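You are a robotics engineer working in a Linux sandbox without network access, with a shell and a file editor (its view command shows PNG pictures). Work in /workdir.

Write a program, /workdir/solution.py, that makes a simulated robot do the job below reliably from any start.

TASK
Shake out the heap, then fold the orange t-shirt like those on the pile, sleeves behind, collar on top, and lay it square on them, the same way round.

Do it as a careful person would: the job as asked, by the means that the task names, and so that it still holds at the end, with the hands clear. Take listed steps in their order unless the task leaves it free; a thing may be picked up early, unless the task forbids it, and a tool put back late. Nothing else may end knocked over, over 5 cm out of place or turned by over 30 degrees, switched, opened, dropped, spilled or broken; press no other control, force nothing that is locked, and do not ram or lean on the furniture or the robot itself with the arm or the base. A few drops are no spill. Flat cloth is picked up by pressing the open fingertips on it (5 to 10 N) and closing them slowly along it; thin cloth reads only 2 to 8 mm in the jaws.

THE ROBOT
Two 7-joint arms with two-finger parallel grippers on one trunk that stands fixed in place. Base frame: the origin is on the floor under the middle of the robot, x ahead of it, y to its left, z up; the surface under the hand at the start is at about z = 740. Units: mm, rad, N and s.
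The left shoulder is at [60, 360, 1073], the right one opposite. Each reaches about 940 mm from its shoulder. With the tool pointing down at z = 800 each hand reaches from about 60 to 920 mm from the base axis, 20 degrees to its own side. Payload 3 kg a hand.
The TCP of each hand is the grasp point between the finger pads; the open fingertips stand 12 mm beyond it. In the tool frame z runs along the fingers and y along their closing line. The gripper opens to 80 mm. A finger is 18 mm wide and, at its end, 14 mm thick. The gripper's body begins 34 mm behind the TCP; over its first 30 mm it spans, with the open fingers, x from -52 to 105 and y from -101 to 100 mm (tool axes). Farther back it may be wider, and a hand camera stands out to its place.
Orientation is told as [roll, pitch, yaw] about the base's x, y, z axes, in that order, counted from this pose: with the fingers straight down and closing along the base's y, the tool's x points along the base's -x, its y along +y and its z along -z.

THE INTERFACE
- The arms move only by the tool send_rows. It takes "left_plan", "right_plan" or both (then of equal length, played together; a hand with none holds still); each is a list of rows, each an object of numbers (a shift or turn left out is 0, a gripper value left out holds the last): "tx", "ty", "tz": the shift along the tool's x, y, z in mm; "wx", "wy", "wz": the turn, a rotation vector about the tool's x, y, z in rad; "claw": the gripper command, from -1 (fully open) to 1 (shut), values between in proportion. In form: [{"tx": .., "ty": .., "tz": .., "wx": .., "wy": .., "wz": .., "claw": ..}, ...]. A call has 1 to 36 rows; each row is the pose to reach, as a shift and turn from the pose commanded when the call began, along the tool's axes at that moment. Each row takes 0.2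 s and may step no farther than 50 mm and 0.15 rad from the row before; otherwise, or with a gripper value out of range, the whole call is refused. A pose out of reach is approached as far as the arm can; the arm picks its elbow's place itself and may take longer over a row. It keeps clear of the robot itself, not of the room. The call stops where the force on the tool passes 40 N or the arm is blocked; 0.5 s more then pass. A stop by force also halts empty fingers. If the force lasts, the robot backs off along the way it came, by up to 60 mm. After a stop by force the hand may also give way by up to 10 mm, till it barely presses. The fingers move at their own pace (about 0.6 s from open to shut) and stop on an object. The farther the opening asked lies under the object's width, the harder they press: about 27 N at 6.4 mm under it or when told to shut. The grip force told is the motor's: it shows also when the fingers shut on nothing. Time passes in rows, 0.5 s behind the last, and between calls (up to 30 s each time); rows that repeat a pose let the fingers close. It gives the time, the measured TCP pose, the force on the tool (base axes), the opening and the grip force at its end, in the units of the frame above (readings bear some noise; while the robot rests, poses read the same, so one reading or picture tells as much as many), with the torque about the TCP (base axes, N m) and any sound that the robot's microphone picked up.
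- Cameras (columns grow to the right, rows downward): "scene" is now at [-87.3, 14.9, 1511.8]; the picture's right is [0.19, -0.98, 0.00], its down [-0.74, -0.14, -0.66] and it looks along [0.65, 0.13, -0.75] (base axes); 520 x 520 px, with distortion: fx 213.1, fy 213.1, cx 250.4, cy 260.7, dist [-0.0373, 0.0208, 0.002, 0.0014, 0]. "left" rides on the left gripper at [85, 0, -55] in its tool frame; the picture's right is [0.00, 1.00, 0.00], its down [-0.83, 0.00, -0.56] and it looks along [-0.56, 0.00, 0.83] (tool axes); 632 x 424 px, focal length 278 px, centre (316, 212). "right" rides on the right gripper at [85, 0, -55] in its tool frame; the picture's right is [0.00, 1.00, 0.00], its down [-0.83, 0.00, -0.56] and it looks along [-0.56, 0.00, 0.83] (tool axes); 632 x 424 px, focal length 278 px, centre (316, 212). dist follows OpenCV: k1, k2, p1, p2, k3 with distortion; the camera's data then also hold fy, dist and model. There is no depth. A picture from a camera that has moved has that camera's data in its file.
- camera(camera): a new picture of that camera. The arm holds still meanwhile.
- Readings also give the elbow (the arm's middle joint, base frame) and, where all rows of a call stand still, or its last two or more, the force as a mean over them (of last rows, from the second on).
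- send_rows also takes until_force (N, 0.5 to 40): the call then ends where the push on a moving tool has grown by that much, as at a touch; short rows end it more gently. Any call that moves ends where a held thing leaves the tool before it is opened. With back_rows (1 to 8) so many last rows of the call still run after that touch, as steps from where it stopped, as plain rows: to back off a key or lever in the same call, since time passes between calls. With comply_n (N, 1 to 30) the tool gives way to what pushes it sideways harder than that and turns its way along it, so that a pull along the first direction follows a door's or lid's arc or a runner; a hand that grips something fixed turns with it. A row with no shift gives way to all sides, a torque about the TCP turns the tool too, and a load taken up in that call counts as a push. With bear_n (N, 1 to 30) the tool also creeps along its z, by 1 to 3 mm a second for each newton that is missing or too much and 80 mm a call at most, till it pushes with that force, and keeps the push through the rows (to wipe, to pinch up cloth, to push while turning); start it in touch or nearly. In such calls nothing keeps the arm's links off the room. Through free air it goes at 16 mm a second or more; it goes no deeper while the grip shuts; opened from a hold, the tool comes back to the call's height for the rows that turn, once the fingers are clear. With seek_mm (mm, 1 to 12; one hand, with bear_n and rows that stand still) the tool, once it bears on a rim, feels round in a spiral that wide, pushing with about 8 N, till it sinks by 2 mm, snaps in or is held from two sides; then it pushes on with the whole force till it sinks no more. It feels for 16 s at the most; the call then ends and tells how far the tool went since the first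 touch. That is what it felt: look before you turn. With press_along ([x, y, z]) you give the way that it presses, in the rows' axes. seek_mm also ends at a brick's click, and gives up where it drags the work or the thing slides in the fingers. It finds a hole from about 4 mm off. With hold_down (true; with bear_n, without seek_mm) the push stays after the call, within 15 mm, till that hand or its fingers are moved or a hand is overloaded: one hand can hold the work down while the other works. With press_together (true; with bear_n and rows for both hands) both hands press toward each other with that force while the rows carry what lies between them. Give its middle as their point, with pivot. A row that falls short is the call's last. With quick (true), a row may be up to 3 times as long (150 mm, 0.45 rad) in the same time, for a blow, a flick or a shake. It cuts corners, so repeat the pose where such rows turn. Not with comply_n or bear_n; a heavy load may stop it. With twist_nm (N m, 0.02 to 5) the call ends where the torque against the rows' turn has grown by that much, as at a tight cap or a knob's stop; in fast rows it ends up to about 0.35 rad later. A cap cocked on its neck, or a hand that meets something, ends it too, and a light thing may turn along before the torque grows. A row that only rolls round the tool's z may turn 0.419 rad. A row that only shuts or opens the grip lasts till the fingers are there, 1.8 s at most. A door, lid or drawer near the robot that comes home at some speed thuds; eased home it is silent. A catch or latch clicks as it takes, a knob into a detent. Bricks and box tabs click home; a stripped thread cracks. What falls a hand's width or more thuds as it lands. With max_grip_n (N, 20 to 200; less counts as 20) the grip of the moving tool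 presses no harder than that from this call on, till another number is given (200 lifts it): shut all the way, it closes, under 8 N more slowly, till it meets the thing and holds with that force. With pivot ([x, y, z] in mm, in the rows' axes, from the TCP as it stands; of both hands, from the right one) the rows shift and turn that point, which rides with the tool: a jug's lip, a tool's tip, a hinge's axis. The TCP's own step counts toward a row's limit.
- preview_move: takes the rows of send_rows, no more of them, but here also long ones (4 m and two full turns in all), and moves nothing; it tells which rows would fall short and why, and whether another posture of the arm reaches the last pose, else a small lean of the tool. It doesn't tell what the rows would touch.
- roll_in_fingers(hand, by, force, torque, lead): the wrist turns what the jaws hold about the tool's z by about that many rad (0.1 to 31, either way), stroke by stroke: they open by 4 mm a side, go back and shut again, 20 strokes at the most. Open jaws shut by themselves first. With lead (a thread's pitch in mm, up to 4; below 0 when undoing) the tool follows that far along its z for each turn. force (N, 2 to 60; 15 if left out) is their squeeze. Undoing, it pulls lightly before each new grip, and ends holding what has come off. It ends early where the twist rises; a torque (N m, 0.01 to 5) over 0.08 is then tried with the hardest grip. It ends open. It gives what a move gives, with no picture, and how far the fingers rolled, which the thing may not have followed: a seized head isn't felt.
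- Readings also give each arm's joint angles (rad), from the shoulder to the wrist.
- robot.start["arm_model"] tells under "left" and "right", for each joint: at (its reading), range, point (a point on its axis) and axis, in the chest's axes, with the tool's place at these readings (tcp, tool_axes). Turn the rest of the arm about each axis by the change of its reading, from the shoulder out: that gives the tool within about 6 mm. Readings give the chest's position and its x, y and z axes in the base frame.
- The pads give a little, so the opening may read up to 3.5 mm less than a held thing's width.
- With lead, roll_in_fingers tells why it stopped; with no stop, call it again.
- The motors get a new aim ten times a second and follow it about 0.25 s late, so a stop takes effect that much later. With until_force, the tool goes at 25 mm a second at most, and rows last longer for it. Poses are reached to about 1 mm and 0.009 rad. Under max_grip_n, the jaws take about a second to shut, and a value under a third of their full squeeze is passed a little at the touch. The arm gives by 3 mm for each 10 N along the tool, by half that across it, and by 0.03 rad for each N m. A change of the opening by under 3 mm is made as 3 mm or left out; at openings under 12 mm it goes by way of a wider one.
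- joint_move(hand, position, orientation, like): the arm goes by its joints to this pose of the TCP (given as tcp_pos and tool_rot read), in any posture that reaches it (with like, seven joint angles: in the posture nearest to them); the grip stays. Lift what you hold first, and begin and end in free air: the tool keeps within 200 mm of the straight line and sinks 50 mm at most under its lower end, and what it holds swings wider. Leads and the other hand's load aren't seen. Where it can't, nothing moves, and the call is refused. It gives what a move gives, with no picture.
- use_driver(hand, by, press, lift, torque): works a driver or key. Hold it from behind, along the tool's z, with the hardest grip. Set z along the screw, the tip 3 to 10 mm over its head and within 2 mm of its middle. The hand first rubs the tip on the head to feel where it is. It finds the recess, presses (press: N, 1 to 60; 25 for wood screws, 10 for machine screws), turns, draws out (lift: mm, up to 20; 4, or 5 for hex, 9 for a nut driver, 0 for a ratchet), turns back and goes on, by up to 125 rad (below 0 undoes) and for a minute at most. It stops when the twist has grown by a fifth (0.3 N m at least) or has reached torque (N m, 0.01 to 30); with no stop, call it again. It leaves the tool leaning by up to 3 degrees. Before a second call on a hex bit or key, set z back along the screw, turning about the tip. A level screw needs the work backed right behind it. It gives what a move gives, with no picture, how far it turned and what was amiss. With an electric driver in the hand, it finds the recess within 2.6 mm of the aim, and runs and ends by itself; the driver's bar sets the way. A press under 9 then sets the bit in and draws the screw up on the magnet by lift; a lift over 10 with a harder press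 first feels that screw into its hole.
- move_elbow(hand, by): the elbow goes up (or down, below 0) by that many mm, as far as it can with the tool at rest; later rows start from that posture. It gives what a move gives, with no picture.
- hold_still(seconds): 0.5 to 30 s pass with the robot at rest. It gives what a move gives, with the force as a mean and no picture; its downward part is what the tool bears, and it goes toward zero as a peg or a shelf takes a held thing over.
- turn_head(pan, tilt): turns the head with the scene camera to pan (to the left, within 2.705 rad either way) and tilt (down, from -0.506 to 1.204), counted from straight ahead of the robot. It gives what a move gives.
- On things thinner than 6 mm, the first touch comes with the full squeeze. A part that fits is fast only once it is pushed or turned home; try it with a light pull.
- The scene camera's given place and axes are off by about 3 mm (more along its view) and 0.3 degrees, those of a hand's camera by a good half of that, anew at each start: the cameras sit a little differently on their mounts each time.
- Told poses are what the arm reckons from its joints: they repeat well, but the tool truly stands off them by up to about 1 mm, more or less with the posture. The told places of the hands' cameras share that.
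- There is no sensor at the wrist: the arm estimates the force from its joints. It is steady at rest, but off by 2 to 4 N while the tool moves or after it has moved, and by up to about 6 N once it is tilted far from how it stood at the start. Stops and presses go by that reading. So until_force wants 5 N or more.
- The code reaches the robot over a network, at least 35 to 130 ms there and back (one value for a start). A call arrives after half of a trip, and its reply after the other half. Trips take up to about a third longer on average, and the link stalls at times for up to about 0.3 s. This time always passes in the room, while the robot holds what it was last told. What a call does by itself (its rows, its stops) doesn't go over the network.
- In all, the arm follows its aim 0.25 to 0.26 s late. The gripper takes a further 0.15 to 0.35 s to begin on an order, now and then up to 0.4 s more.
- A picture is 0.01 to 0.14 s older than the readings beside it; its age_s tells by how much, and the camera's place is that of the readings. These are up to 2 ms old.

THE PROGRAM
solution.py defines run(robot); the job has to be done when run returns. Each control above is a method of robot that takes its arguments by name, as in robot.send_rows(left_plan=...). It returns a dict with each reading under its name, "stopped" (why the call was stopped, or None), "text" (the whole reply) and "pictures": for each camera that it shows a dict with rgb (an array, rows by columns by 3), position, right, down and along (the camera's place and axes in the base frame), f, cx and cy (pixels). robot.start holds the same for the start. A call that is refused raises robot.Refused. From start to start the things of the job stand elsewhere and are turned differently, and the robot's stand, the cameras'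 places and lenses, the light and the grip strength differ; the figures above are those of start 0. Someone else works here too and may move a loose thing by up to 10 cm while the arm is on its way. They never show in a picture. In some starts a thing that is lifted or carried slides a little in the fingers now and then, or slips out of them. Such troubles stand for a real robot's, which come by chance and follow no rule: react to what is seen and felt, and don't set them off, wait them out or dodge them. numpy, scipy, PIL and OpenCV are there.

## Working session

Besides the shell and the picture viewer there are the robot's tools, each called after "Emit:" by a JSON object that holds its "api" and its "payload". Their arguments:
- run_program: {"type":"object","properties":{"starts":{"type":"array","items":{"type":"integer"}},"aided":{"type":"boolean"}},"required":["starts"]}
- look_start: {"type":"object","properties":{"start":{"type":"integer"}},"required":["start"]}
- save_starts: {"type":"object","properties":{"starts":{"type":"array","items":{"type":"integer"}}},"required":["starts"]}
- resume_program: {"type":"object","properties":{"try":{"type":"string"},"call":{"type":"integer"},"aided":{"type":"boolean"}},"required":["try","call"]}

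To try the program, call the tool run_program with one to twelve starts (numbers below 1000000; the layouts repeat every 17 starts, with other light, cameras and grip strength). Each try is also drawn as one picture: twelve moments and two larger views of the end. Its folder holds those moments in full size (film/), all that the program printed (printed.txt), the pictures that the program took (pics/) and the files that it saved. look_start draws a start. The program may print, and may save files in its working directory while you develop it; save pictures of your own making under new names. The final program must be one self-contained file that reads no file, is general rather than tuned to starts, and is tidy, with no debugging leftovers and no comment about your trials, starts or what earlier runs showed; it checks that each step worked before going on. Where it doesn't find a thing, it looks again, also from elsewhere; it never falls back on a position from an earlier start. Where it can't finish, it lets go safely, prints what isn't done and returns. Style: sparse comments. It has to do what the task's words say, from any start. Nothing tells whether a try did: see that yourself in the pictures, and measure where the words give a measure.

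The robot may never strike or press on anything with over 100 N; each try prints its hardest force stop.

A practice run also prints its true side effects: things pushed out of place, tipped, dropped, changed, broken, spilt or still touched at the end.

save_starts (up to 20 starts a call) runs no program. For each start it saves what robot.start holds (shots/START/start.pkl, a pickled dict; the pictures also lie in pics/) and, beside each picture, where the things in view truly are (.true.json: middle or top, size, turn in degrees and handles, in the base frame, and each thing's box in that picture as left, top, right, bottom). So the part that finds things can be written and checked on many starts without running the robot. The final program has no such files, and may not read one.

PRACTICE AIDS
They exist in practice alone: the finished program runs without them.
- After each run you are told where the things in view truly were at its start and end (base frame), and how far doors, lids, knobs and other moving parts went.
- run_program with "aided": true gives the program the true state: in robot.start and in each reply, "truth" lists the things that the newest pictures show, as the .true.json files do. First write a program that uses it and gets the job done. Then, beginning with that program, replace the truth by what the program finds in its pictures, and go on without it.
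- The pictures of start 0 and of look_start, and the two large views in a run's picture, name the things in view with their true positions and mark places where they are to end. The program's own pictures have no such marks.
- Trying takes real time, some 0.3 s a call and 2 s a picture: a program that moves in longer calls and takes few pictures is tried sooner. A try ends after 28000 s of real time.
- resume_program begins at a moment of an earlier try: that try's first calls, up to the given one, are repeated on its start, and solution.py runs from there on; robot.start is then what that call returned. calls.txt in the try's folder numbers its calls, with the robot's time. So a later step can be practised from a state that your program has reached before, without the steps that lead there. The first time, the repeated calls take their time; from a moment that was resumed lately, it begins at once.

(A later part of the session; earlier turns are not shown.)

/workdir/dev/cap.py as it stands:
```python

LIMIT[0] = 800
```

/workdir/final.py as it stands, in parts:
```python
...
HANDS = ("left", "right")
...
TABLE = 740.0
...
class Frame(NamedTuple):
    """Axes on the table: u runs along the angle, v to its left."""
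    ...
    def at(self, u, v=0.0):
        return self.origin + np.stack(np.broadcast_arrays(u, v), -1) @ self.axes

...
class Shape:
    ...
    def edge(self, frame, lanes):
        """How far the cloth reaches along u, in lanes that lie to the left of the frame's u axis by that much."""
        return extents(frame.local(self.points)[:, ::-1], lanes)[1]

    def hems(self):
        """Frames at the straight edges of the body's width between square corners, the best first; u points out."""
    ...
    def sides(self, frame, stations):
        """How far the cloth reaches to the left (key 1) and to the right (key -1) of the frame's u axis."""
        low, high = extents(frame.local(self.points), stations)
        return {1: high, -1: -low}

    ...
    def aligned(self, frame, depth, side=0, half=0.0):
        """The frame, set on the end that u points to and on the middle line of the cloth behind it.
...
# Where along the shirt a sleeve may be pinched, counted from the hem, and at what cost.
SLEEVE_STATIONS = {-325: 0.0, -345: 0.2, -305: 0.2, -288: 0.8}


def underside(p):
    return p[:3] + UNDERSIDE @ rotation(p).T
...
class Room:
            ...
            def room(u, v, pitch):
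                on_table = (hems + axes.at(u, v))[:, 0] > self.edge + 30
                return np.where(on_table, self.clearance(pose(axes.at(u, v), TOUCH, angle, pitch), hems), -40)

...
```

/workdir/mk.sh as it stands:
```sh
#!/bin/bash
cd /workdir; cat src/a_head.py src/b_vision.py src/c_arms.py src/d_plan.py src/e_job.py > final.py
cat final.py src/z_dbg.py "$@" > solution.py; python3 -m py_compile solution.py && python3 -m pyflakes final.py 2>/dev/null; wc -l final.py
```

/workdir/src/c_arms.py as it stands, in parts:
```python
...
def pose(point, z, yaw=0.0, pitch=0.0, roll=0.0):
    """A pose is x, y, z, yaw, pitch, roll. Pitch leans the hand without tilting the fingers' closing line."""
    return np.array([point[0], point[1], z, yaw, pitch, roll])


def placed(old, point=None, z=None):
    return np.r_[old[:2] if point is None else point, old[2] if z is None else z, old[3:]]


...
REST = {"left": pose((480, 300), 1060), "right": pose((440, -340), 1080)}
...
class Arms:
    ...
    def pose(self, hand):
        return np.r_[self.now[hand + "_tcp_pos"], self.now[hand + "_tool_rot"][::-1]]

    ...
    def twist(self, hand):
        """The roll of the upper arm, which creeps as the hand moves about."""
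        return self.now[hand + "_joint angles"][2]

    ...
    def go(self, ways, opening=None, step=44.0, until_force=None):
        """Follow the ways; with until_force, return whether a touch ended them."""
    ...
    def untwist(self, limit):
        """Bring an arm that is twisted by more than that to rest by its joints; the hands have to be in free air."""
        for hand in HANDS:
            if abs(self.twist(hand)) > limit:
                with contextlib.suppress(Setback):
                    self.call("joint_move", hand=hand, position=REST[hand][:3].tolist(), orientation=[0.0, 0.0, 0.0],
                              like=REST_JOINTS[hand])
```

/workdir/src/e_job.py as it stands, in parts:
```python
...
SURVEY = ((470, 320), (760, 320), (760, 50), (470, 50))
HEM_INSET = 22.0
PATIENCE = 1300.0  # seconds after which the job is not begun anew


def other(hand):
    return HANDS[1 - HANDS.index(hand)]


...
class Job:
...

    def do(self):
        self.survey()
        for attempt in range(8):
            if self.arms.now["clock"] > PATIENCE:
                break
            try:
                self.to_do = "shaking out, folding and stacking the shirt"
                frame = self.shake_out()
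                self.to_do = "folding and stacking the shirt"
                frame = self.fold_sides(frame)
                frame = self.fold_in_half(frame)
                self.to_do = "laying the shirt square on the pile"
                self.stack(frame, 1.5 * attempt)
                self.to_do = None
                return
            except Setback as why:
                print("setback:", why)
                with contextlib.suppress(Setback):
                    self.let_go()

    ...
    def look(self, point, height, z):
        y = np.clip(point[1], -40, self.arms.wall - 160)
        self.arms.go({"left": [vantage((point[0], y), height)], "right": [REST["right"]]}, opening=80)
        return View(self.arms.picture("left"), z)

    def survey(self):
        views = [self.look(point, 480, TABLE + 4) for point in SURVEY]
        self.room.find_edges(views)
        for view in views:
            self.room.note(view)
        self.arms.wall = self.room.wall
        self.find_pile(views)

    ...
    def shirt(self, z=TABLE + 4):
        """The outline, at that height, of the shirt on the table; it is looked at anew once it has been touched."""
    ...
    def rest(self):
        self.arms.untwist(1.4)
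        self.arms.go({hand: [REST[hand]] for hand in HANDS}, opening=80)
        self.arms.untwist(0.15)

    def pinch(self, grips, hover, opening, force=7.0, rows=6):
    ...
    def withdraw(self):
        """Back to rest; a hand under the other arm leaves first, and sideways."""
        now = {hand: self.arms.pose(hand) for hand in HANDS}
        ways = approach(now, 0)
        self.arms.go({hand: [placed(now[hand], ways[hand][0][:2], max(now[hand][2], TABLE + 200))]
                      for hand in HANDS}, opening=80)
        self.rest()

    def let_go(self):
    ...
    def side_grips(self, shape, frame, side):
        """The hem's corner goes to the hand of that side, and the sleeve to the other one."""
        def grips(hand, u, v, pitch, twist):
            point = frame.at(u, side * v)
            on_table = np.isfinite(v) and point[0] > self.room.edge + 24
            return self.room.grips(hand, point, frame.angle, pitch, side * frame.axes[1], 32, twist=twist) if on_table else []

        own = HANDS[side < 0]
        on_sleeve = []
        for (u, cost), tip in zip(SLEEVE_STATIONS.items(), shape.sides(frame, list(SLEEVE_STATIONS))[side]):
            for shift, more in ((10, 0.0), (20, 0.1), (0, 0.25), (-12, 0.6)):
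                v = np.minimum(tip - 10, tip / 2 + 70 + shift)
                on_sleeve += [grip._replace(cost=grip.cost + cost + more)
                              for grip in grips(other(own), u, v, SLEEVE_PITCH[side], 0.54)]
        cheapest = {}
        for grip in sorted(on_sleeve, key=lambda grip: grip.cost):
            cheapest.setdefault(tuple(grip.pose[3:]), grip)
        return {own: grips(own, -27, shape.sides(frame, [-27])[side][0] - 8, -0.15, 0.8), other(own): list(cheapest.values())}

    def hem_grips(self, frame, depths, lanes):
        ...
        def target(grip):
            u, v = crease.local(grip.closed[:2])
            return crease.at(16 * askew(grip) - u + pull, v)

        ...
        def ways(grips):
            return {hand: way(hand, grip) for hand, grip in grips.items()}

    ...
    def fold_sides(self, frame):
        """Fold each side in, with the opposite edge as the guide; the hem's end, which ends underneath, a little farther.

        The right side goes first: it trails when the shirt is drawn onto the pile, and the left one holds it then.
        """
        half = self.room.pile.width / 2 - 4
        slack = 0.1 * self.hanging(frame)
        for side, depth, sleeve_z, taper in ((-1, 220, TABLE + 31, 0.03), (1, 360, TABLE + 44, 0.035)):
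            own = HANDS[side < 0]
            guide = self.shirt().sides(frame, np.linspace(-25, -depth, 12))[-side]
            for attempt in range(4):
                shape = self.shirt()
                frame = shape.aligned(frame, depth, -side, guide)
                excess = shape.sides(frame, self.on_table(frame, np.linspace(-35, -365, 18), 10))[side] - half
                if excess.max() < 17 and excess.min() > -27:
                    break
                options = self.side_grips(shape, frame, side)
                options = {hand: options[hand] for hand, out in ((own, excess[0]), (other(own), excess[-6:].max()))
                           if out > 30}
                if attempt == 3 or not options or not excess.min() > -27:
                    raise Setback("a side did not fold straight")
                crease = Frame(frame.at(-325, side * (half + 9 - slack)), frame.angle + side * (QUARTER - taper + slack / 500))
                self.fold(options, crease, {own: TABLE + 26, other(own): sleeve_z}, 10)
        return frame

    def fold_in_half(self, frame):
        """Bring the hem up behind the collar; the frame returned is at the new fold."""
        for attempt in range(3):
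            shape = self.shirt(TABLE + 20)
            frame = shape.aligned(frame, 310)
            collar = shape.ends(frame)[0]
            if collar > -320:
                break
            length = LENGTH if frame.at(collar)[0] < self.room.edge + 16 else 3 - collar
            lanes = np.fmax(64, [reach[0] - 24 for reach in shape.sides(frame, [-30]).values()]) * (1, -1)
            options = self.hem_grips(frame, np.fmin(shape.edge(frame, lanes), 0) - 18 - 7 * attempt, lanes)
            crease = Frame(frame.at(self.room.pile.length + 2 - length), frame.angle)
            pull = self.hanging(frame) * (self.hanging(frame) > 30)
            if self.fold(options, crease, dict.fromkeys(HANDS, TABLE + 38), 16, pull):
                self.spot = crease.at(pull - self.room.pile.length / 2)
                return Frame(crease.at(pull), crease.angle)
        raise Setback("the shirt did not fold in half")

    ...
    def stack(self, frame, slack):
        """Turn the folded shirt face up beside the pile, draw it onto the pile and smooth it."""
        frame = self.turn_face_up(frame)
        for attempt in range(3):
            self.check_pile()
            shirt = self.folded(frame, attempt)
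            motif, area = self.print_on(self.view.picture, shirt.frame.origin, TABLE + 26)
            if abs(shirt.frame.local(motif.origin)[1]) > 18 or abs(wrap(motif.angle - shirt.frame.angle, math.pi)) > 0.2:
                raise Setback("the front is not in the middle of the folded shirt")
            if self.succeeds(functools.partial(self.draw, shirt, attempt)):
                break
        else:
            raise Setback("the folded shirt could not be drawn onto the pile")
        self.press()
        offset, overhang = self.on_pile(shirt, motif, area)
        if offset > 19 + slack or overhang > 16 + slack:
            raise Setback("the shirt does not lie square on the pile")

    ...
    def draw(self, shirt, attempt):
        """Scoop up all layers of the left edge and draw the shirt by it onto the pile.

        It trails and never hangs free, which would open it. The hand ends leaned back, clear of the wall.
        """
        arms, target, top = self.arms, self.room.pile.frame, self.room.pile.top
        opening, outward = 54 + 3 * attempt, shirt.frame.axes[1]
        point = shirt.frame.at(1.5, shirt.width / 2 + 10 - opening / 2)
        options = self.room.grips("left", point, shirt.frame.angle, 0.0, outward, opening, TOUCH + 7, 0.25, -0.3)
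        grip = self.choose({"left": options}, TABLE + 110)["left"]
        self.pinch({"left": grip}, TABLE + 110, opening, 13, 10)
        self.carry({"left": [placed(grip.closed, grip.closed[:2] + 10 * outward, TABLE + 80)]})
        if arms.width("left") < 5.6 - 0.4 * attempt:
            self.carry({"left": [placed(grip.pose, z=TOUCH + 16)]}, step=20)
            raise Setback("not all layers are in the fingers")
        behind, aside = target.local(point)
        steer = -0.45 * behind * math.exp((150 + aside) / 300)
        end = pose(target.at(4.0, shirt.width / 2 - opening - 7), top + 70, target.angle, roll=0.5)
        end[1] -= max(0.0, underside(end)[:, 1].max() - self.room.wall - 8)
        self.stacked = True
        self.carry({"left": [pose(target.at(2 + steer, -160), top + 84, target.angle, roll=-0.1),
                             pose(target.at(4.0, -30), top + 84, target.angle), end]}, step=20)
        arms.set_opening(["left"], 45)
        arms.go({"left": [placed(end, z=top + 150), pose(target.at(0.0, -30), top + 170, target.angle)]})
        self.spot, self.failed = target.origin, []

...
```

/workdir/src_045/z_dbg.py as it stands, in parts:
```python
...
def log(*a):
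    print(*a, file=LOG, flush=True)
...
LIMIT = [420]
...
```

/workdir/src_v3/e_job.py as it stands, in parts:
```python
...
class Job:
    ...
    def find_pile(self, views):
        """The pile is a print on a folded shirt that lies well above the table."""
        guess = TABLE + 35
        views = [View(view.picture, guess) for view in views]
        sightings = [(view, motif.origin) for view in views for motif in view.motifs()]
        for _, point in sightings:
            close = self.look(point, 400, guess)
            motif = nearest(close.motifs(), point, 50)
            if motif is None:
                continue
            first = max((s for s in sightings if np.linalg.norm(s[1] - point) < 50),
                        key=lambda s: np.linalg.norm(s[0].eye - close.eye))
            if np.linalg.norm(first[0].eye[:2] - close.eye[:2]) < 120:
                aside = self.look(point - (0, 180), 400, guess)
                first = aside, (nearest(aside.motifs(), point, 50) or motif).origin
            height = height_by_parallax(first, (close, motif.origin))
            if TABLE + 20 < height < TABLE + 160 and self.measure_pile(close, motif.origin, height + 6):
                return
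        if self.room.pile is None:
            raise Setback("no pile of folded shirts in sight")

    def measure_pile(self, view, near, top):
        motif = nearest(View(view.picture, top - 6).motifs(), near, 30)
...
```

View /workdir/v/out.png

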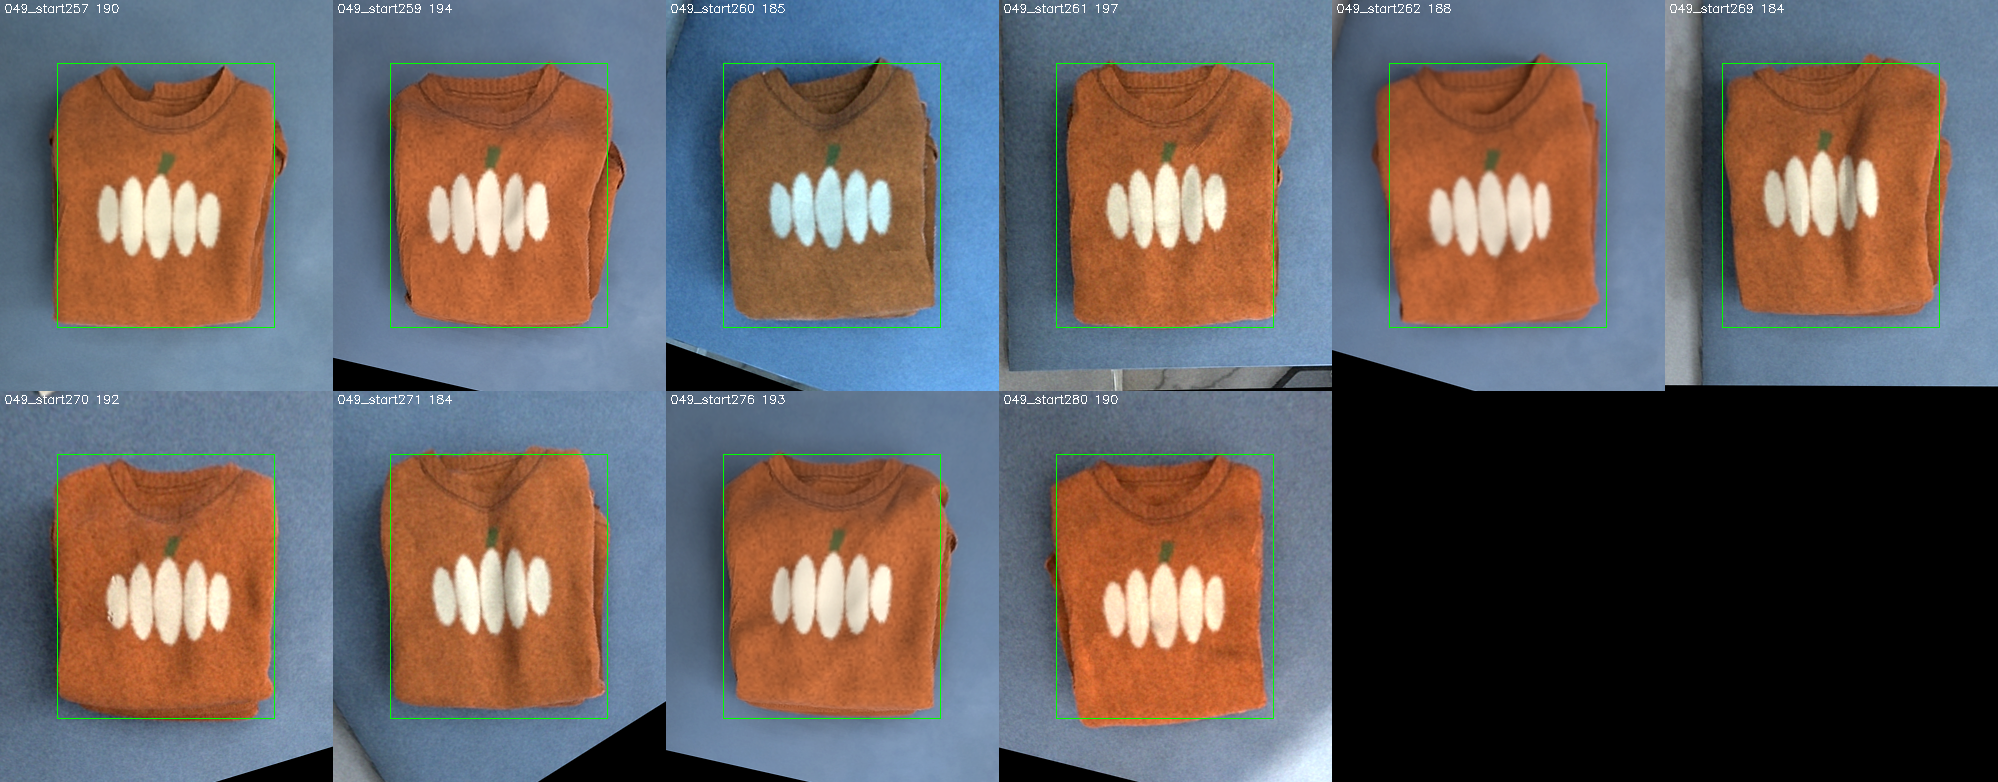

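```bash
cd /workdir; cp -r src src_049; python3 - <<'E'
import re
p='src/e_job.py'; s=open(p).read()
def rep(a,b):
    global s
    assert s.count(a)==1,(a,s.count(a)); s=s.replace(a,b)
rep('''        self.arms.untwist(1.4)
        self.arms.go({hand: [REST[hand]] for hand in HANDS}, opening=80)
        self.arms.untwist(0.15)
''','''        self.arms.untwist(1.0)
        try:
            self.arms.go({hand: [REST[hand]] for hand in HANDS}, opening=80)
        except Setback:
            self.arms.untwist(0.0)
        self.arms.untwist(0.15)
''')
rep('''        self.arms.go({hand: [placed(now[hand], ways[hand][0][:2], max(now[hand][2], TABLE + 200))]
                      for hand in HANDS}, opening=80)
        self.rest()
''','''        with contextlib.suppress(Setback):
            self.arms.go({hand: [placed(now[hand], ways[hand][0][:2], max(now[hand][2], TABLE + 200))]
                          for hand in HANDS}, opening=80)
        self.rest()
''')
rep('''        return {own: grips(own, -27, shape.sides(frame, [-27])[side][0] - 8, -0.15, 0.8), other(own): list(cheapest.values())}
''','''        u, inset = (-38, 22) if self.failed else (-27, 8)
        return {own: grips(own, u, shape.sides(frame, [u])[side][0] - inset, -0.15, 0.8), other(own): list(cheapest.values())}
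''')
rep("(-1, 220, TABLE + 31, 0.03)","(-1, 220, TABLE + 31, 0.04)")
rep("crease = Frame(frame.at(self.room.pile.length + 2 - length), frame.angle)","crease = Frame(frame.at(self.room.pile.length + 2 - length), frame.angle - HEM_LEAD)")
rep("HEM_INSET = 22.0\n","HEM_INSET = 22.0\nHEM_LEAD = 0.008  # rad; the hem is laid a little to the left, as it lags when the shirt is drawn onto the pile\n")
rep("end = pose(target.at(4.0, shirt.width / 2 - opening - 7)","end = pose(target.at(2.5, shirt.width / 2 - opening - 6)")
rep("pose(target.at(4.0, -30), top + 84","pose(target.at(2.5, -30), top + 84")
rep("overhang > 16 + slack","overhang > 17 + slack")
open(p,'w').write(s)
p='src/c_arms.py'; s=open(p).read()
rep("if abs(self.twist(hand)) > limit:","if abs(self.twist(hand)) >= limit:")
rep("twisted by more than that","twisted by that much or more")
open(p,'w').write(s)
E
./mk.sh dev/cap.py; cd dev; timeout 500 python3 o3.py 2>&1 | tail -20
```

```text
1318 final.py
0 032_start51 edge 346.0 wall 589 pile [547. 415.] -0.39 hem [793.   0.] 0.0 collar-edge 25 | landing [509.  85.] -0.3 [  90. -320.] 0.2
1 032_start52 edge 248.0 wall 640 pile [545. 479.] -0.32 hem [727.  80.] 0.0 collar-edge 57 | landing [473.  39.] -0.3 [  70. -440.] 0.2
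2 032_start53 edge 442.0 wall 535 pile [712. 284.] 0.01 hem [819. -10.] 0.0 collar-edge -45 | landing [716. -36.] 0.01 [   0. -320.] 0.2
3 032_start54 edge 344.0 wall 538 pile [640. 295.] -0.35 hem [811. -45.] 0.0 collar-edge 45 | landing [531.  -6.] -0.3 [  -0. -320.] 0.2
4 032_start55 edge 498.0 wall 586 pile [783. 362.] 0.24 hem [835.  20.] 0.0 collar-edge -85 | landing [749. -48.] 0.15 [-130. -390.] 0.2
5 032_start56 edge 397.0 wall 786 pile [580. 596.] 0.35 hem [754. 170.] 0.0 collar-edge -65 | landing [701.  65.] 0.15 [ -70. -540.] 0.2
6 032_start57 edge 498.0 wall 585 pile [666. 430.] -0.02 hem [835.  20.] -0.1 collar-edge -85 | landing [661. 110.] -0.02 [   0. -320.] 0.2
7 032_start58 edge 253.0 wall 540 pile [449. 347.] 0.29 hem [712. -75.] 0.0 collar-edge 37 | landing [542.  41.] 0.15 [   0. -320.] 0.2
8 032_start59 edge 445.0 wall 583 pile [732. 330.] 0.27 hem [802.  15.] 0.0 collar-edge -65 | landing [750. -38.] 0.15 [ -80. -360.] 0.2
9 032_start60 edge 494.0 wall 583 pile [804. 460.] 0.09 hem [831.  40.] 0.0 collar-edge -85 | landing [749. -27.] 0.09 [-100. -480.] 0.2
10 032_start61 edge 392.0 wall 534 pile [707. 341.] 0.28 hem [819. -20.] 0.0 collar-edge 5 | landing [753. -41.] 0.15 [ -60. -380.] 0.2
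11 032_start62 edge 347.0 wall 580 pile [613. 395.] 0.2 hem [789.   5.] 0.0 collar-edge 20 | landing [677.  82.] 0.15 [  -0. -320.] 0.2
12 033_start63 edge 342.0 wall 593 pile [612. 333.] -0.11 hem [794. -20.] 0.0 collar-edge 30 | landing [578.  15.] -0.11 [  -0. -320.] 0.3
13 033_start64 edge 344.0 wall 533 pile [557. 270.] 0.32 hem [756. -30.] 0.1 collar-edge -10 | landing [657. -34.] 0.15 [  -0. -320.] 0.3
14 033_start65 edge 393.0 wall 639 pile [665. 509.] 0.01 hem [785.  90.] 0.0 collar-edge -30 | landing [669. 160.] 0.01 [  -0. -350.] 0.2
15 033_start66 edge 494.0 wall 591 pile [800. 331.] -0.3 hem [831.   5.] 0.0 collar-edge -85 | landing [707.  25.] -0.3 [   0. -320.] 0.2
16 033_start67 edge 348.0 wall 537 pile [650. 347.] -0.57 hem [800. -20.] 0.0 collar-edge 30 | landing [511.  56.] -0.3 [  40. -320.] 0.2
```

```bash
cd /workdir; python3 - <<'E'
p='src/e_job.py'; s=open(p).read()
def rep(a,b):
    global s
    assert s.count(a)==1,(a,s.count(a)); s=s.replace(a,b)
rep('''    def do(self):
        self.survey()
''','''    def do(self):
''')
rep('''            try:
                self.to_do = "shaking out''','''            try:
                if self.room.pile is None:
                    self.survey(480 - 20 * attempt)
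                self.to_do = "shaking out''')
rep('''    def survey(self):
        views = [self.look(point, 480, TABLE + 4) for point in SURVEY]''','''    def survey(self, height=480):
        views = [self.look(point, height, TABLE + 4) for point in SURVEY]''')
open(p,'w').write(s)
E
cat > dev/t277.py <<'E'

LIMIT[0] = 150
def main(robot):
    job = Job(robot); job.arms.wall = 786
    job.rest(); log('rested', job.arms.now['left_joint angles'], job.arms.now['right_joint angles'])
    job.survey()
    shape = job.shirt()
    frame = shape.aligned(Frame(np.array([745., 178.]), 0.0), 220, 1, shape.sides(Frame(np.array([745., 178.]), 0.0), np.linspace(-25, -220, 12))[1])
    _rel = job.release
    def rel(*a, **k):
        _rel(*a, **k); job.failed = [np.zeros(6)]
    job.release = rel
    job.failed = [np.zeros(6)]
    frame = job.fold_sides(frame)
    job.shirt()
E
cat > dev/tdeep.py <<'E'

LIMIT[0] = 200
def main(robot):
    job = Job(robot)
    job.survey()
    _rel = job.release
    def rel(*a, **k):
        _rel(*a, **k); job.failed = [np.zeros(6)]
    job.release = rel
    job.failed = [np.zeros(6)]
    shape = job.shirt()
    frame = job.fold_sides(shape.aligned(shape.hems()[0], 230))
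    job.fold_in_half(frame)
    job.shirt()
E
./mk.sh dev/t277.py; sed -n 515,560p runs/049_start264/log.txt | cut -c1-250
```

```text
1319 final.py
359 send_rows  t=737.1 real=3613 l:[481, 301, 1062] y-0.00 p0.00 w79.9 g0 Fz-0 Ey339 q0.2 r:[441, -340, 1079] y0.00 p0.00 w79.9 g0 Fz1 Ey-308 q0.3 
360 joint_move {'hand': 'left'} t=739.1 real=3614 l:[480, 300, 1060] y-0.00 p0.00 w79.9 g0 Fz0 Ey364 q0.0 r:[440, -340, 1079] y0.00 p-0.00 w79.9 g0 Fz1 Ey-308 q0.3 
361 joint_move {'hand': 'right'} t=741.2 real=3616 l:[480, 300, 1060] y-0.00 p0.00 w79.9 g0 Fz-1 Ey364 q0.0 r:[440, -340, 1080] y0.00 p0.00 w79.9 g0 Fz1 Ey-363 q0.0 
362 send_rows  t=743.5 real=3618 l:[624, 36, 1185] y0.00 p0.25 w79.9 g0 Fz1 Ey265 q0.2 r:[440, -340, 1080] y0.00 p-0.01 w79.9 g0 Fz1 Ey-363 q0.0 
363 camera left own [[813, 159, 747], [786, -135, 751], [481, -137, 750], [522, 178, 755]] neck [477, 43, 694] open 0.8 top 768.0
364 camera scene own [[813, 159, 747], [786, -135, 751], [481, -137, 750], [522, 178, 755]] neck [477, 43, 694] open 0.8 top 768.0
== hems (8, [([832, -6], np.float64(-0.14)), ([832, -4], np.float64(-0.105)), ([833, -1], np.float64(-0.07))])
== aligned (([833, -4], np.float64(-0.114)), 'ends', [-364, 0], {1: [162, 157, 157, 158, 159, 158, 160, 160, 159, 161, 170, 178, 182, 188, 191, 195, 187, 157, 0, 0], -1: [159, 159, 158, 158, 158, 158, 159, 159, 159, 160, 162, 180, 189, 197, 203, 210,
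== lies_ready True
== aligned (([833, -4], np.float64(-0.114)), 'ends', [-364, 0], {1: [162, 157, 157, 158, 159, 158, 160, 160, 159, 161, 170, 178, 182, 188, 191, 195, 187, 157, 0, 0], -1: [159, 159, 158, 158, 158, 158, 159, 159, 159, 160, 162, 180, 189, 197, 203, 210,
>> fold_sides
== aligned (([833, -4], np.float64(-0.114)), 'ends', [-364, 0], {1: [162, 157, 157, 158, 159, 158, 160, 160, 159, 161, 170, 178, 182, 188, 191, 195, 187, 157, 0, 0], -1: [159, 159, 158, 158, 158, 158, 159, 159, 159, 160, 162, 180, 191, 197, 203, 210,
   preview {'r': [-0.11, -0.15], 'l': [-0.11, -0.3]} every row is in reach
== choose {'right': ([789, -152], [-0.11, -0.15], 98), 'left': ([526, -149], [-0.11, -0.3], 37)}
365 send_rows  t=748.0 real=3623 l:[527, -150, 850] y-0.12 p-0.30 w31.6 g0 Fz0 Ey181 q0.1 r:[788, -151, 849] y-0.11 p-0.15 w31.9 g0 Fz2 Ey-288 q0.1 
366 camera scene own [[813, 159, 747], [786, -135, 751], [481, -137, 750], [522, 178, 755]] neck [477, 43, 694] open 0.8 top 768.0
== newly_covered 0
367 send_rows  t=749.3 real=3626 l:[527, -149, 790] y-0.11 p-0.30 w31.6 g0 Fz-0 Ey163 q0.1 r:[789, -151, 790] y-0.11 p-0.15 w31.9 g0 Fz2 Ey-284 q0.1 
368 send_rows {'until_force': 9.0} t=751.1 real=3631 l:[526, -149, 760] y-0.11 p-0.30 w31.6 g0 Fz0 Ey153 q0.0 r:[788, -152, 760] y-0.12 p-0.15 w31.9 g0 Fz2 Ey-280 q0.1 
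369 send_rows {'bear_n': 7.0} t=752.3 real=3637 l:[527, -149, 757] y-0.11 p-0.30 w31.6 g0 Fz6 Ey152 q0.0 r:[789, -152, 758] y-0.12 p-0.16 w31.9 g0 Fz6 Ey-280 q0.1 
370 send_rows {'bear_n': 7.0, 'max_grip_n': 60} t=754.1 real=3648 l:[529, -136, 757] y-0.12 p-0.30 w5.4 g4 Fz8 Ey158 q0.0 r:[792, -138, 758] y-0.12 p-0.15 w0.0 g22 Fz8 Ey-273 q0.0 
371 send_rows {'bear_n': 7.0} t=755.3 real=3656 l:[529, -135, 757] y-0.12 p-0.30 w5.4 g4 Fz7 Ey158 q0.0 r:[792, -138, 758] y-0.12 p-0.15 w0.0 g23 Fz6 Ey-273 q0.0 
PRINT trying again: no cloth in the right hand
>> let_go
372 send_rows  t=757.6 real=3670 l:[529, -136, 758] y-0.12 p-0.30 w45.1 g0 Fz2 Ey158 q0.0 r:[792, -138, 760] y-0.12 p-0.15 w45.1 g0 Fz1 Ey-273 q0.1 
373 send_rows  t=759.2 real=3678 l:[529, -136, 758] y-0.12 p-0.30 w45.1 g0 Fz3 Ey158 q0.0 r:[790, -138, 965] y-0.12 p-0.15 w45.4 g0 Fz0 Ey-286 q0.1 
374 send_rows  t=760.4 real=3683 l:[529, -133, 845] y-0.12 p-0.30 w45.1 g0 Fz1 Ey187 q0.1 r:[790, -138, 965] y-0.12 p-0.15 w45.4 g0 Fz1 Ey-286 q0.1 
375 send_rows  t=762.2 real=3685 l:[530, 91, 940] y-0.12 p-0.30 w79.9 g0 Fz0 Ey309 q0.1 r:[790, -138, 965] y-0.12 p-0.15 w79.9 g0 Fz1 Ey-286 q0.1 
376 send_rows  t=765.6 real=3688 l:[480, 300, 1061] y0.00 p0.00 w79.9 g0 Fz-0 Ey374 q-0.1 r:[441, -341, 1078] y-0.00 p-0.00 w79.9 g0 Fz2 Ey-367 q-0.0 
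377 send_rows  t=767.8 real=3690 l:[625, 27, 1189] y0.00 p0.20 w79.9 g0 Fz-0 Ey258 q0.1 r:[440, -340, 1080] y-0.00 p-0.00 w79.9 g0 Fz1 Ey-366 q-0.0 
378 camera left own [[813, 158, 747], [788, -131, 753], [488, -126, 752], [522, 177, 754]] neck [478, 44, 693] open 0.78 top 765.0
379 camera scene own [[813, 158, 747], [788, -131, 753], [488, -126, 752], [522, 177, 754]] neck [478, 44, 693] open 0.78 top 765.0
== aligned (([833, -5], np.float64(-0.119)), 'ends', [-363, 0], {1: [161, 156, 158, 159, 159, 159, 160, 160, 160, 161, 170, 176, 182, 186, 191, 195, 189, 156, 0, 0], -1: [150, 152, 153, 153, 154, 154, 155, 155, 155, 156, 158, 175, 179, 183, 194, 202,
   preview {'r': [-0.12, 0.0], 'l': [-0.12, -0.3]} every row is in reach
== choose {'right': ([789, -145], [-0.12, 0.0], 104), 'left': ([527, -142], [-0.12, -0.3], 43)}
380 send_rows  t=773.0 real=3697 l:[526, -142, 850] y-0.12 p-0.30 w32.1 g0 Fz1 Ey179 q0.1 r:[786, -143, 849] y-0.12 p0.00 w31.6 g0 Fz0 Ey-283 q0.1 
381 camera scene own [[813, 158, 747], [788, -131, 753], [488, -126, 752], [522, 177, 754]] neck [478, 44, 693] open 0.78 top 765.0
== newly_covered 0
382 send_rows  t=774.5 real=3699 l:[528, -141, 790] y-0.12 p-0.30 w32.1 g0 Fz1 Ey160 q0.0 r:[789, -146, 789] y-0.12 p0.00 w31.6 g0 Fz1 Ey-280 q0.1 
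383 send_rows {'until_force': 9.0} t=777.0 real=3708 l:[526, -142, 760] y-0.12 p-0.30 w32.1 g0 Fz2 Ey149 q-0.0 r:[789, -146, 761] y-0.12 p-0.00 w31.6 g0 Fz2 Ey-278 q0.1 
384 send_rows {'bear_n': 7.0} t=778.2 real=3713 l:[527, -142, 758] y-0.12 p-0.30 w32.1 g0 Fz5 Ey148 q-0.0 r:[789, -145, 759] y-0.12 p-0.00 w31.6 g0 Fz5 Ey-278 q0.1 
385 send_rows {'bear_n': 7.0, 'max_grip_n': 60} t=780.0 real=3724 l:[530, -129, 757] y-0.12 p-0.30 w5.7 g4 Fz7 Ey154 q-0.0 r:[792, -132, 759] y-0.12 p-0.00 w0.0 g23 Fz6 Ey-272 q0.1 
386 send_rows {'bear_n': 7.0} t=781.2 real=3731 l:[530, -129, 757] y-0.12 p-0.30 w5.7 g4 Fz7 Ey154 q-0.0 r:[792, -131, 758] y-0.12 p-0.00 w0.0 g23 Fz7 Ey-272 q0.1 
PRINT trying again: no cloth in the right hand
>> let_go
387 send_rows  t=783.5 real=3743 l:[530, -129, 759] y-0.12 p-0.30 w44.6 g0 Fz2 Ey154 q-0.0 r:[791, -132, 759] y-0.12 p-0.00 w44.8 g0 Fz2 Ey-272 q0.1 
```

Emit:
{"api": "resume_program", "payload": {"try": "049_start277", "call": 67, "aided": true}}

```text
start 277: the program ran to its end; ended at 195 s after 35 calls; force stops 0; side effects: none; picture: runs/050_start277/film.png
truly, at the start (base frame, mm): orange t-shirt middle [598.0, 320.0, 772.0], its own corners (two of the hem, then the upper outer ends) [[519.0, 329.0, 741.0], [592.0, 324.0, 741.0], [630.0, 214.0, 741.0], [557.0, 405.0, 741.0]], the middle of its top edge [676.0, 283.0, 745.0], 20% lying open; folded orange t-shirt middle [581.0, 595.0, 771.0], turned -71.0 degrees; honey jar middle [461.0, -95.0, 777.0], turned 0.0 degrees; folded orange t-shirt middle [583.0, 589.0, 750.0], turned -73.0 degrees; jam jar middle [461.0, -171.0, 777.0], turned 0.0 degrees; pillar candle middle [461.0, -247.0, 781.0], turned 0.0 degrees; gift crate middle [660.0, -285.0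, 763.0], turned -90.0 degrees
truly, at the end (base frame, mm): orange t-shirt middle [539.0, 185.0, 748.0], its own corners (two of the hem, then the upper outer ends) [[750.0, 219.0, 767.0], [738.0, 132.0, 763.0], [459.0, 221.0, 751.0], [441.0, 239.0, 763.0]], the middle of its top edge [379.0, 180.0, 699.0], 43% lying open; tea tin middle [461.0, -323.0, 780.0], turned 0.0 degrees; cinnamon tin middle [461.0, -399.0, 782.0], turned 0.0 degrees; pillar candle middle [461.0, -247.0, 781.0], turned 0.0 degrees; jam jar middle [461.0, -171.0, 777.0], turned 0.0 degrees; gift crate middle [660.0, -285.0, 763.0], turned -90.0 degrees; honey jar middle [461.0, -95.0, 777.0], turned 0.0 degrees
```

```bash
cd /workdir; cut -c1-300 runs/050_start277/log.txt; python3 dev/tv.py v/out.png 4 1.0 330,850,-100,420 $(ls runs/050_start277/pics/*left.png | tail -3)
```

```text
1 joint_move {'hand': 'left'} t=142.2 real=752 l:[480, 300, 1060] y0.00 p0.00 w27.9 g0 Fz0 Ey364 q0.0 r:[722, 145, 765] y0.00 p-0.24 w27.9 g0 Fz-0 Ey-167 q0.2 
2 send_rows  t=146.7 real=765 l:[480, 300, 1060] y0.00 p0.00 w80.1 g0 Fz-0 Ey364 q0.0 r:[440, -340, 1080] y0.00 p0.00 w80.1 g0 Fz-1 Ey-351 q0.1 
rested [0.134, -0.358, 0.007, 2.48, 0.002, 1.023, 0.143] [-0.03, -0.527, 0.075, 2.566, 0.044, 1.101, 0.014]
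>> survey
3 send_rows  t=148.7 real=767 l:[510, 320, 1139] y-0.00 p0.34 w80.1 g0 Fz-2 Ey358 q-0.0 r:[439, -340, 1079] y0.00 p0.00 w80.1 g0 Fz0 Ey-351 q0.1 
4 camera left own [[750, 331, 742], [737, 127, 762], [457, 218, 768], [439, 402, 754]] neck [382, 176, 698] open 0.66 top 777.0
5 send_rows  t=150.9 real=770 l:[738, 319, 1149] y-0.00 p0.20 w80.1 g0 Fz-0 Ey343 q-0.0 r:[441, -340, 1080] y0.00 p0.00 w80.1 g0 Fz1 Ey-351 q0.1 
6 camera left own [[750, 331, 742], [737, 127, 762], [457, 218, 768], [439, 402, 754]] neck [382, 176, 698] open 0.66 top 777.0
7 send_rows  t=153.1 real=773 l:[694, 50, 1158] y0.00 p0.10 w80.1 g0 Fz0 Ey254 q0.1 r:[439, -340, 1080] y-0.00 p-0.00 w80.1 g0 Fz1 Ey-351 q0.1 
8 camera left own [[750, 331, 742], [737, 127, 762], [457, 218, 768], [439, 402, 754]] neck [382, 176, 698] open 0.66 top 777.0
9 send_rows  t=154.9 real=776 l:[510, 51, 1138] y0.00 p0.35 w80.1 g0 Fz1 Ey298 q0.1 r:[440, -341, 1080] y-0.00 p0.00 w80.1 g0 Fz1 Ey-351 q0.1 
10 camera left own [[750, 331, 742], [737, 127, 762], [457, 218, 768], [439, 402, 754]] neck [382, 176, 698] open 0.66 top 777.0
11 send_rows  t=159.6 real=781 l:[588, 582, 1059] y-0.00 p0.35 w80.1 g0 Fz1 Ey401 q-0.3 r:[440, -340, 1080] y-0.01 p0.00 w80.1 g0 Fz1 Ey-351 q0.1 
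12 camera left own [[750, 331, 742], [737, 127, 762], [457, 218, 768], [439, 402, 754]] neck [382, 176, 698] open 0.66 top 777.0
== motif ([1, -1], -2.778) 1
== motif ([0, 0], -2.779) 1
== measure_pile (([577, 597], 0.363), [185, 227, 781, -36])
13 send_rows  t=163.3 real=785 l:[653, 187, 1180] y0.00 p0.35 w80.1 g0 Fz-1 Ey304 q-0.0 r:[440, -339, 1080] y0.01 p0.00 w80.1 g0 Fz0 Ey-352 q0.1 
14 camera left own [[750, 331, 742], [737, 127, 762], [457, 218, 768], [439, 402, 754]] neck [382, 176, 698] open 0.66 top 777.0
15 send_rows  t=165.4 real=788 l:[606, 249, 1198] y-0.00 p0.35 w80.1 g0 Fz-1 Ey330 q-0.0 r:[439, -341, 1080] y0.01 p-0.01 w80.1 g0 Fz1 Ey-351 q0.1 
16 camera left own [[750, 331, 742], [737, 127, 762], [457, 218, 768], [439, 402, 754]] neck [382, 176, 698] open 0.66 top 777.0
17 camera scene own [[750, 331, 742], [737, 127, 762], [457, 218, 768], [439, 402, 754]] neck [382, 176, 698] open 0.66 top 777.0
== aligned (([753, 179], 0.004), 'ends', [-392, 0], {1: [158, 157, 157, 157, 157, 159, 159, 159, 161, 161, 161, 205, 213, 226, 234, 232, 196, 178, -16, 0], -1: [92, 90, 87, 87, 89, 87, 87, 85, 85, 85, 85, 83, 85, 82, 82, 82, 82, 82, 74, 0]})
>> fold_sides
== aligned (([753, 179], 0.004), 'ends', [-392, 0], {1: [158, 157, 157, 157, 157, 159, 159, 159, 161, 161, 161, 205, 213, 226, 234, 232, 196, 178, -16, 0], -1: [92, 90, 87, 87, 89, 87, 87, 85, 85, 85, 85, 83, 85, 82, 82, 82, 82, 82, 74, 0]})
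== aligned (([753, 179], 0.004), 'ends', [-392, 0], {1: [158, 157, 157, 157, 157, 159, 159, 159, 161, 161, 161, 205, 213, 226, 234, 232, 196, 178, -16, 0], -1: [92, 90, 87, 87, 89, 87, 87, 85, 85, 85, 85, 83, 85, 82, 82, 82, 82, 82, 74, 0]})
   preview {'l': [0.0, -0.15], 'r': [0.0, -0.15]} every row is in reach
== choose {'left': ([715, 313], [0.0, -0.15], 114), 'right': ([427, 351], [0.0, -0.15], 59)}
18 send_rows  t=171.2 real=795 l:[713, 313, 850] y0.01 p-0.15 w32.1 g0 Fz0 Ey326 q-0.1 r:[431, 352, 850] y0.00 p-0.14 w32.1 g0 Fz1 Ey-88 q0.4 
19 camera scene own [[750, 331, 742], [737, 127, 762], [457, 218, 768], [439, 402, 754]] neck [382, 176, 698] open 0.66 top 777.0
== newly_covered 0
20 send_rows  t=173.3 real=797 l:[714, 312, 790] y0.01 p-0.15 w32.1 g0 Fz1 Ey324 q-0.1 r:[426, 352, 790] y0.00 p-0.15 w32.1 g0 Fz-0 Ey-81 q0.4 
21 send_rows {'until_force': 9.0} t=175.2 real=805 l:[715, 313, 760] y0.01 p-0.15 w32.1 g0 Fz-1 Ey325 q-0.1 r:[428, 351, 760] y0.00 p-0.15 w32.1 g0 Fz2 Ey-79 q0.4 
22 send_rows {'bear_n': 7.0} t=176.4 real=814 l:[717, 313, 756] y0.01 p-0.15 w32.1 g0 Fz4 Ey325 q-0.1 r:[429, 351, 756] y0.00 p-0.15 w32.1 g0 Fz3 Ey-78 q0.4 
23 send_rows {'bear_n': 7.0, 'max_grip_n': 60} t=178.2 real=830 l:[717, 299, 756] y0.01 p-0.16 w3.0 g35 Fz8 Ey318 q-0.1 r:[429, 337, 756] y0.00 p-0.15 w3.3 g5 Fz6 Ey-86 q0.4 
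24 send_rows {'bear_n': 7.0} t=179.5 real=836 l:[717, 299, 756] y0.01 p-0.16 w3.0 g35 Fz7 Ey318 q-0.1 r:[429, 337, 756] y0.00 p-0.15 w3.3 g5 Fz7 Ey-86 q0.4 
25 send_rows  t=180.7 real=842 l:[713, 286, 783] y-0.00 p-0.15 w3.0 g35 Fz-0 Ey312 q-0.1 r:[427, 315, 800] y0.01 p-0.15 w3.0 g5 Fz1 Ey-105 q0.4 
26 send_rows  t=183.1 real=858 l:[714, 230, 766] y0.01 p-0.15 w3.0 g35 Fz1 Ey285 q-0.1 r:[425, 201, 785] y0.00 p-0.15 w3.0 g5 Fz1 Ey-162 q0.4 
27 send_rows  t=184.3 real=866 l:[714, 230, 766] y0.01 p-0.15 w28.2 g0 Fz0 Ey285 q-0.1 r:[425, 201, 785] y0.00 p-0.15 w28.2 g0 Fz1 Ey-162 q0.4 
28 send_rows  t=185.7 real=872 l:[714, 200, 850] y0.01 p-0.15 w28.2 g0 Fz-0 Ey282 q-0.1 r:[424, 171, 850] y0.00 p-0.15 w28.2 g0 Fz2 Ey-196 q0.4 
29 send_rows  t=188.3 real=875 l:[713, 202, 940] y0.01 p-0.15 w79.5 g0 Fz-0 Ey294 q-0.1 r:[425, -29, 940] y0.00 p-0.15 w80.1 g0 Fz3 Ey-304 q0.5 
30 send_rows  t=191.3 real=877 l:[480, 300, 1059] y0.00 p-0.00 w79.5 g0 Fz-0 Ey384 q-0.2 r:[440, -340, 1080] y-0.00 p-0.00 w80.1 g0 Fz0 Ey-365 q-0.0 
31 joint_move {'hand': 'left'} t=192.6 real=878 l:[480, 300, 1061] y0.00 p-0.00 w79.5 g0 Fz0 Ey365 q-0.0 r:[440, -340, 1080] y-0.00 p-0.00 w80.1 g0 Fz1 Ey-365 q-0.0 
32 send_rows  t=194.8 real=880 l:[599, 250, 1179] y0.00 p0.35 w79.5 g0 Fz0 Ey335 q0.0 r:[439, -339, 1080] y-0.00 p0.01 w80.1 g0 Fz1 Ey-365 q-0.0 
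33 camera left own [[750, 219, 767], [738, 132, 763], [459, 221, 751], [441, 239, 763]] neck [379, 180, 699] open 0.43 top 781.0
34 camera scene own [[750, 219, 767], [738, 132, 763], [459, 221, 751], [441, 239, 763]] neck [379, 180, 699] open 0.43 top 781.0
== aligned (([757, 181], 0.004), 'ends', [-396, 0], {1: [64, 68, 72, 74, 76, 79, 81, 83, 83, 85, 85, 85, 85, 85, 85, 85, 83, 94, -6, 0], -1: [90, 88, 88, 88, 88, 88, 87, 87, 85, 85, 85, 85, 83, 83, 83, 83, 83, 80, 76, 0]})
```

View /workdir/v/out.png

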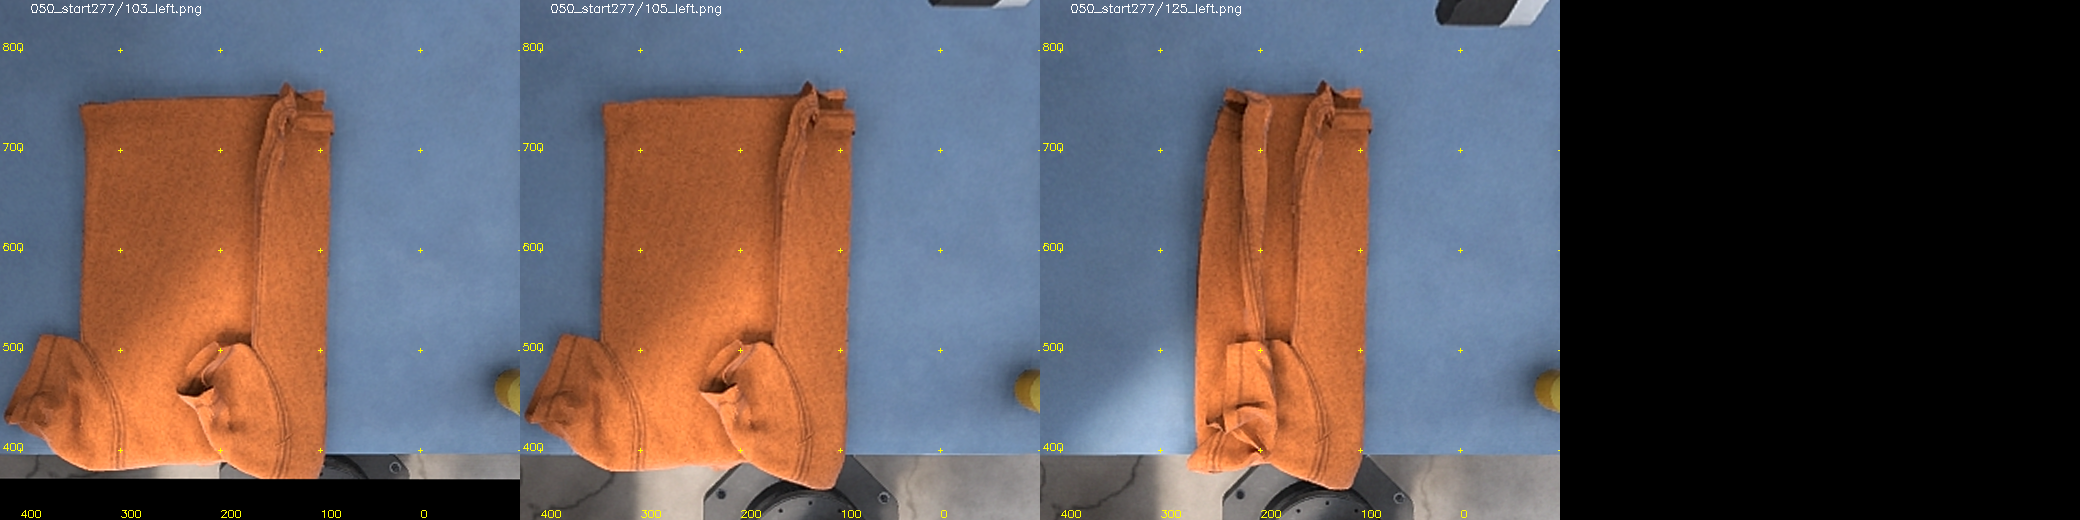

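```bash
cd /workdir; python3 - <<'E'
p='src/e_job.py'; s=open(p).read()
def rep(a,b):
    global s
    assert s.count(a)==1,(a,s.count(a)); s=s.replace(a,b)
rep("u, inset = (-38, 22) if self.failed else (-27, 8)","u, inset = CORNER_PINCHES[min(len(self.failed), 2)]")
open(p,'w').write(s)
p='src/d_plan.py'; s=open(p).read()
rep("-288: 0.8}\n","-288: 0.8}\n# Where a side is pinched near the hem, at first and after misses: along the shirt, and inside its edge.\nCORNER_PINCHES = ((-27, 8), (-45, 12), (-38, 22))\n")
open(p,'w').write(s)
E
./mk.sh; cp final.py solution.py; python3 -m pyflakes solution.py; grep -n "#" solution.py | head -40; awk 'length>130' solution.py | wc -l
```

```text
1321 final.py
18:# The garment lying flat: width of the body, and length from the hem to the collar's tips.
66:# ---------------------------------------------------------------- seeing
71:# Tints of the cloth and the table: log(red / green), log(blue / green).
328:# ---------------------------------------------------------------- moving
494:# ---------------------------------------------------------------- planning
496:# The underside of a hand in its tool frame: fingertips, palm, the box behind it and the camera's stalk.
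501:# For folding the left (1) and the right (-1) side: how the hand on the sleeve leans to pass under the other arm.
503:# Where along the shirt a sleeve may be pinched, counted from the hem, and at what cost.
505:# Where a side is pinched near the hem, at first and after misses: along the shirt, and inside its edge.
631:# ---------------------------------------------------------------- the job
635:HEM_LEAD = 0.008  # rad; the hem is laid a little to the left, as it lags when the shirt is drawn onto the pile
636:PATIENCE = 1300.0  # seconds after which the job is not begun anew
721:    # -------- looking
803:    # -------- pinching and letting go
908:    # -------- shaking out
1090:    # -------- folding
1193:    # -------- stacking
0
python3.13: No module named pyflakes
```

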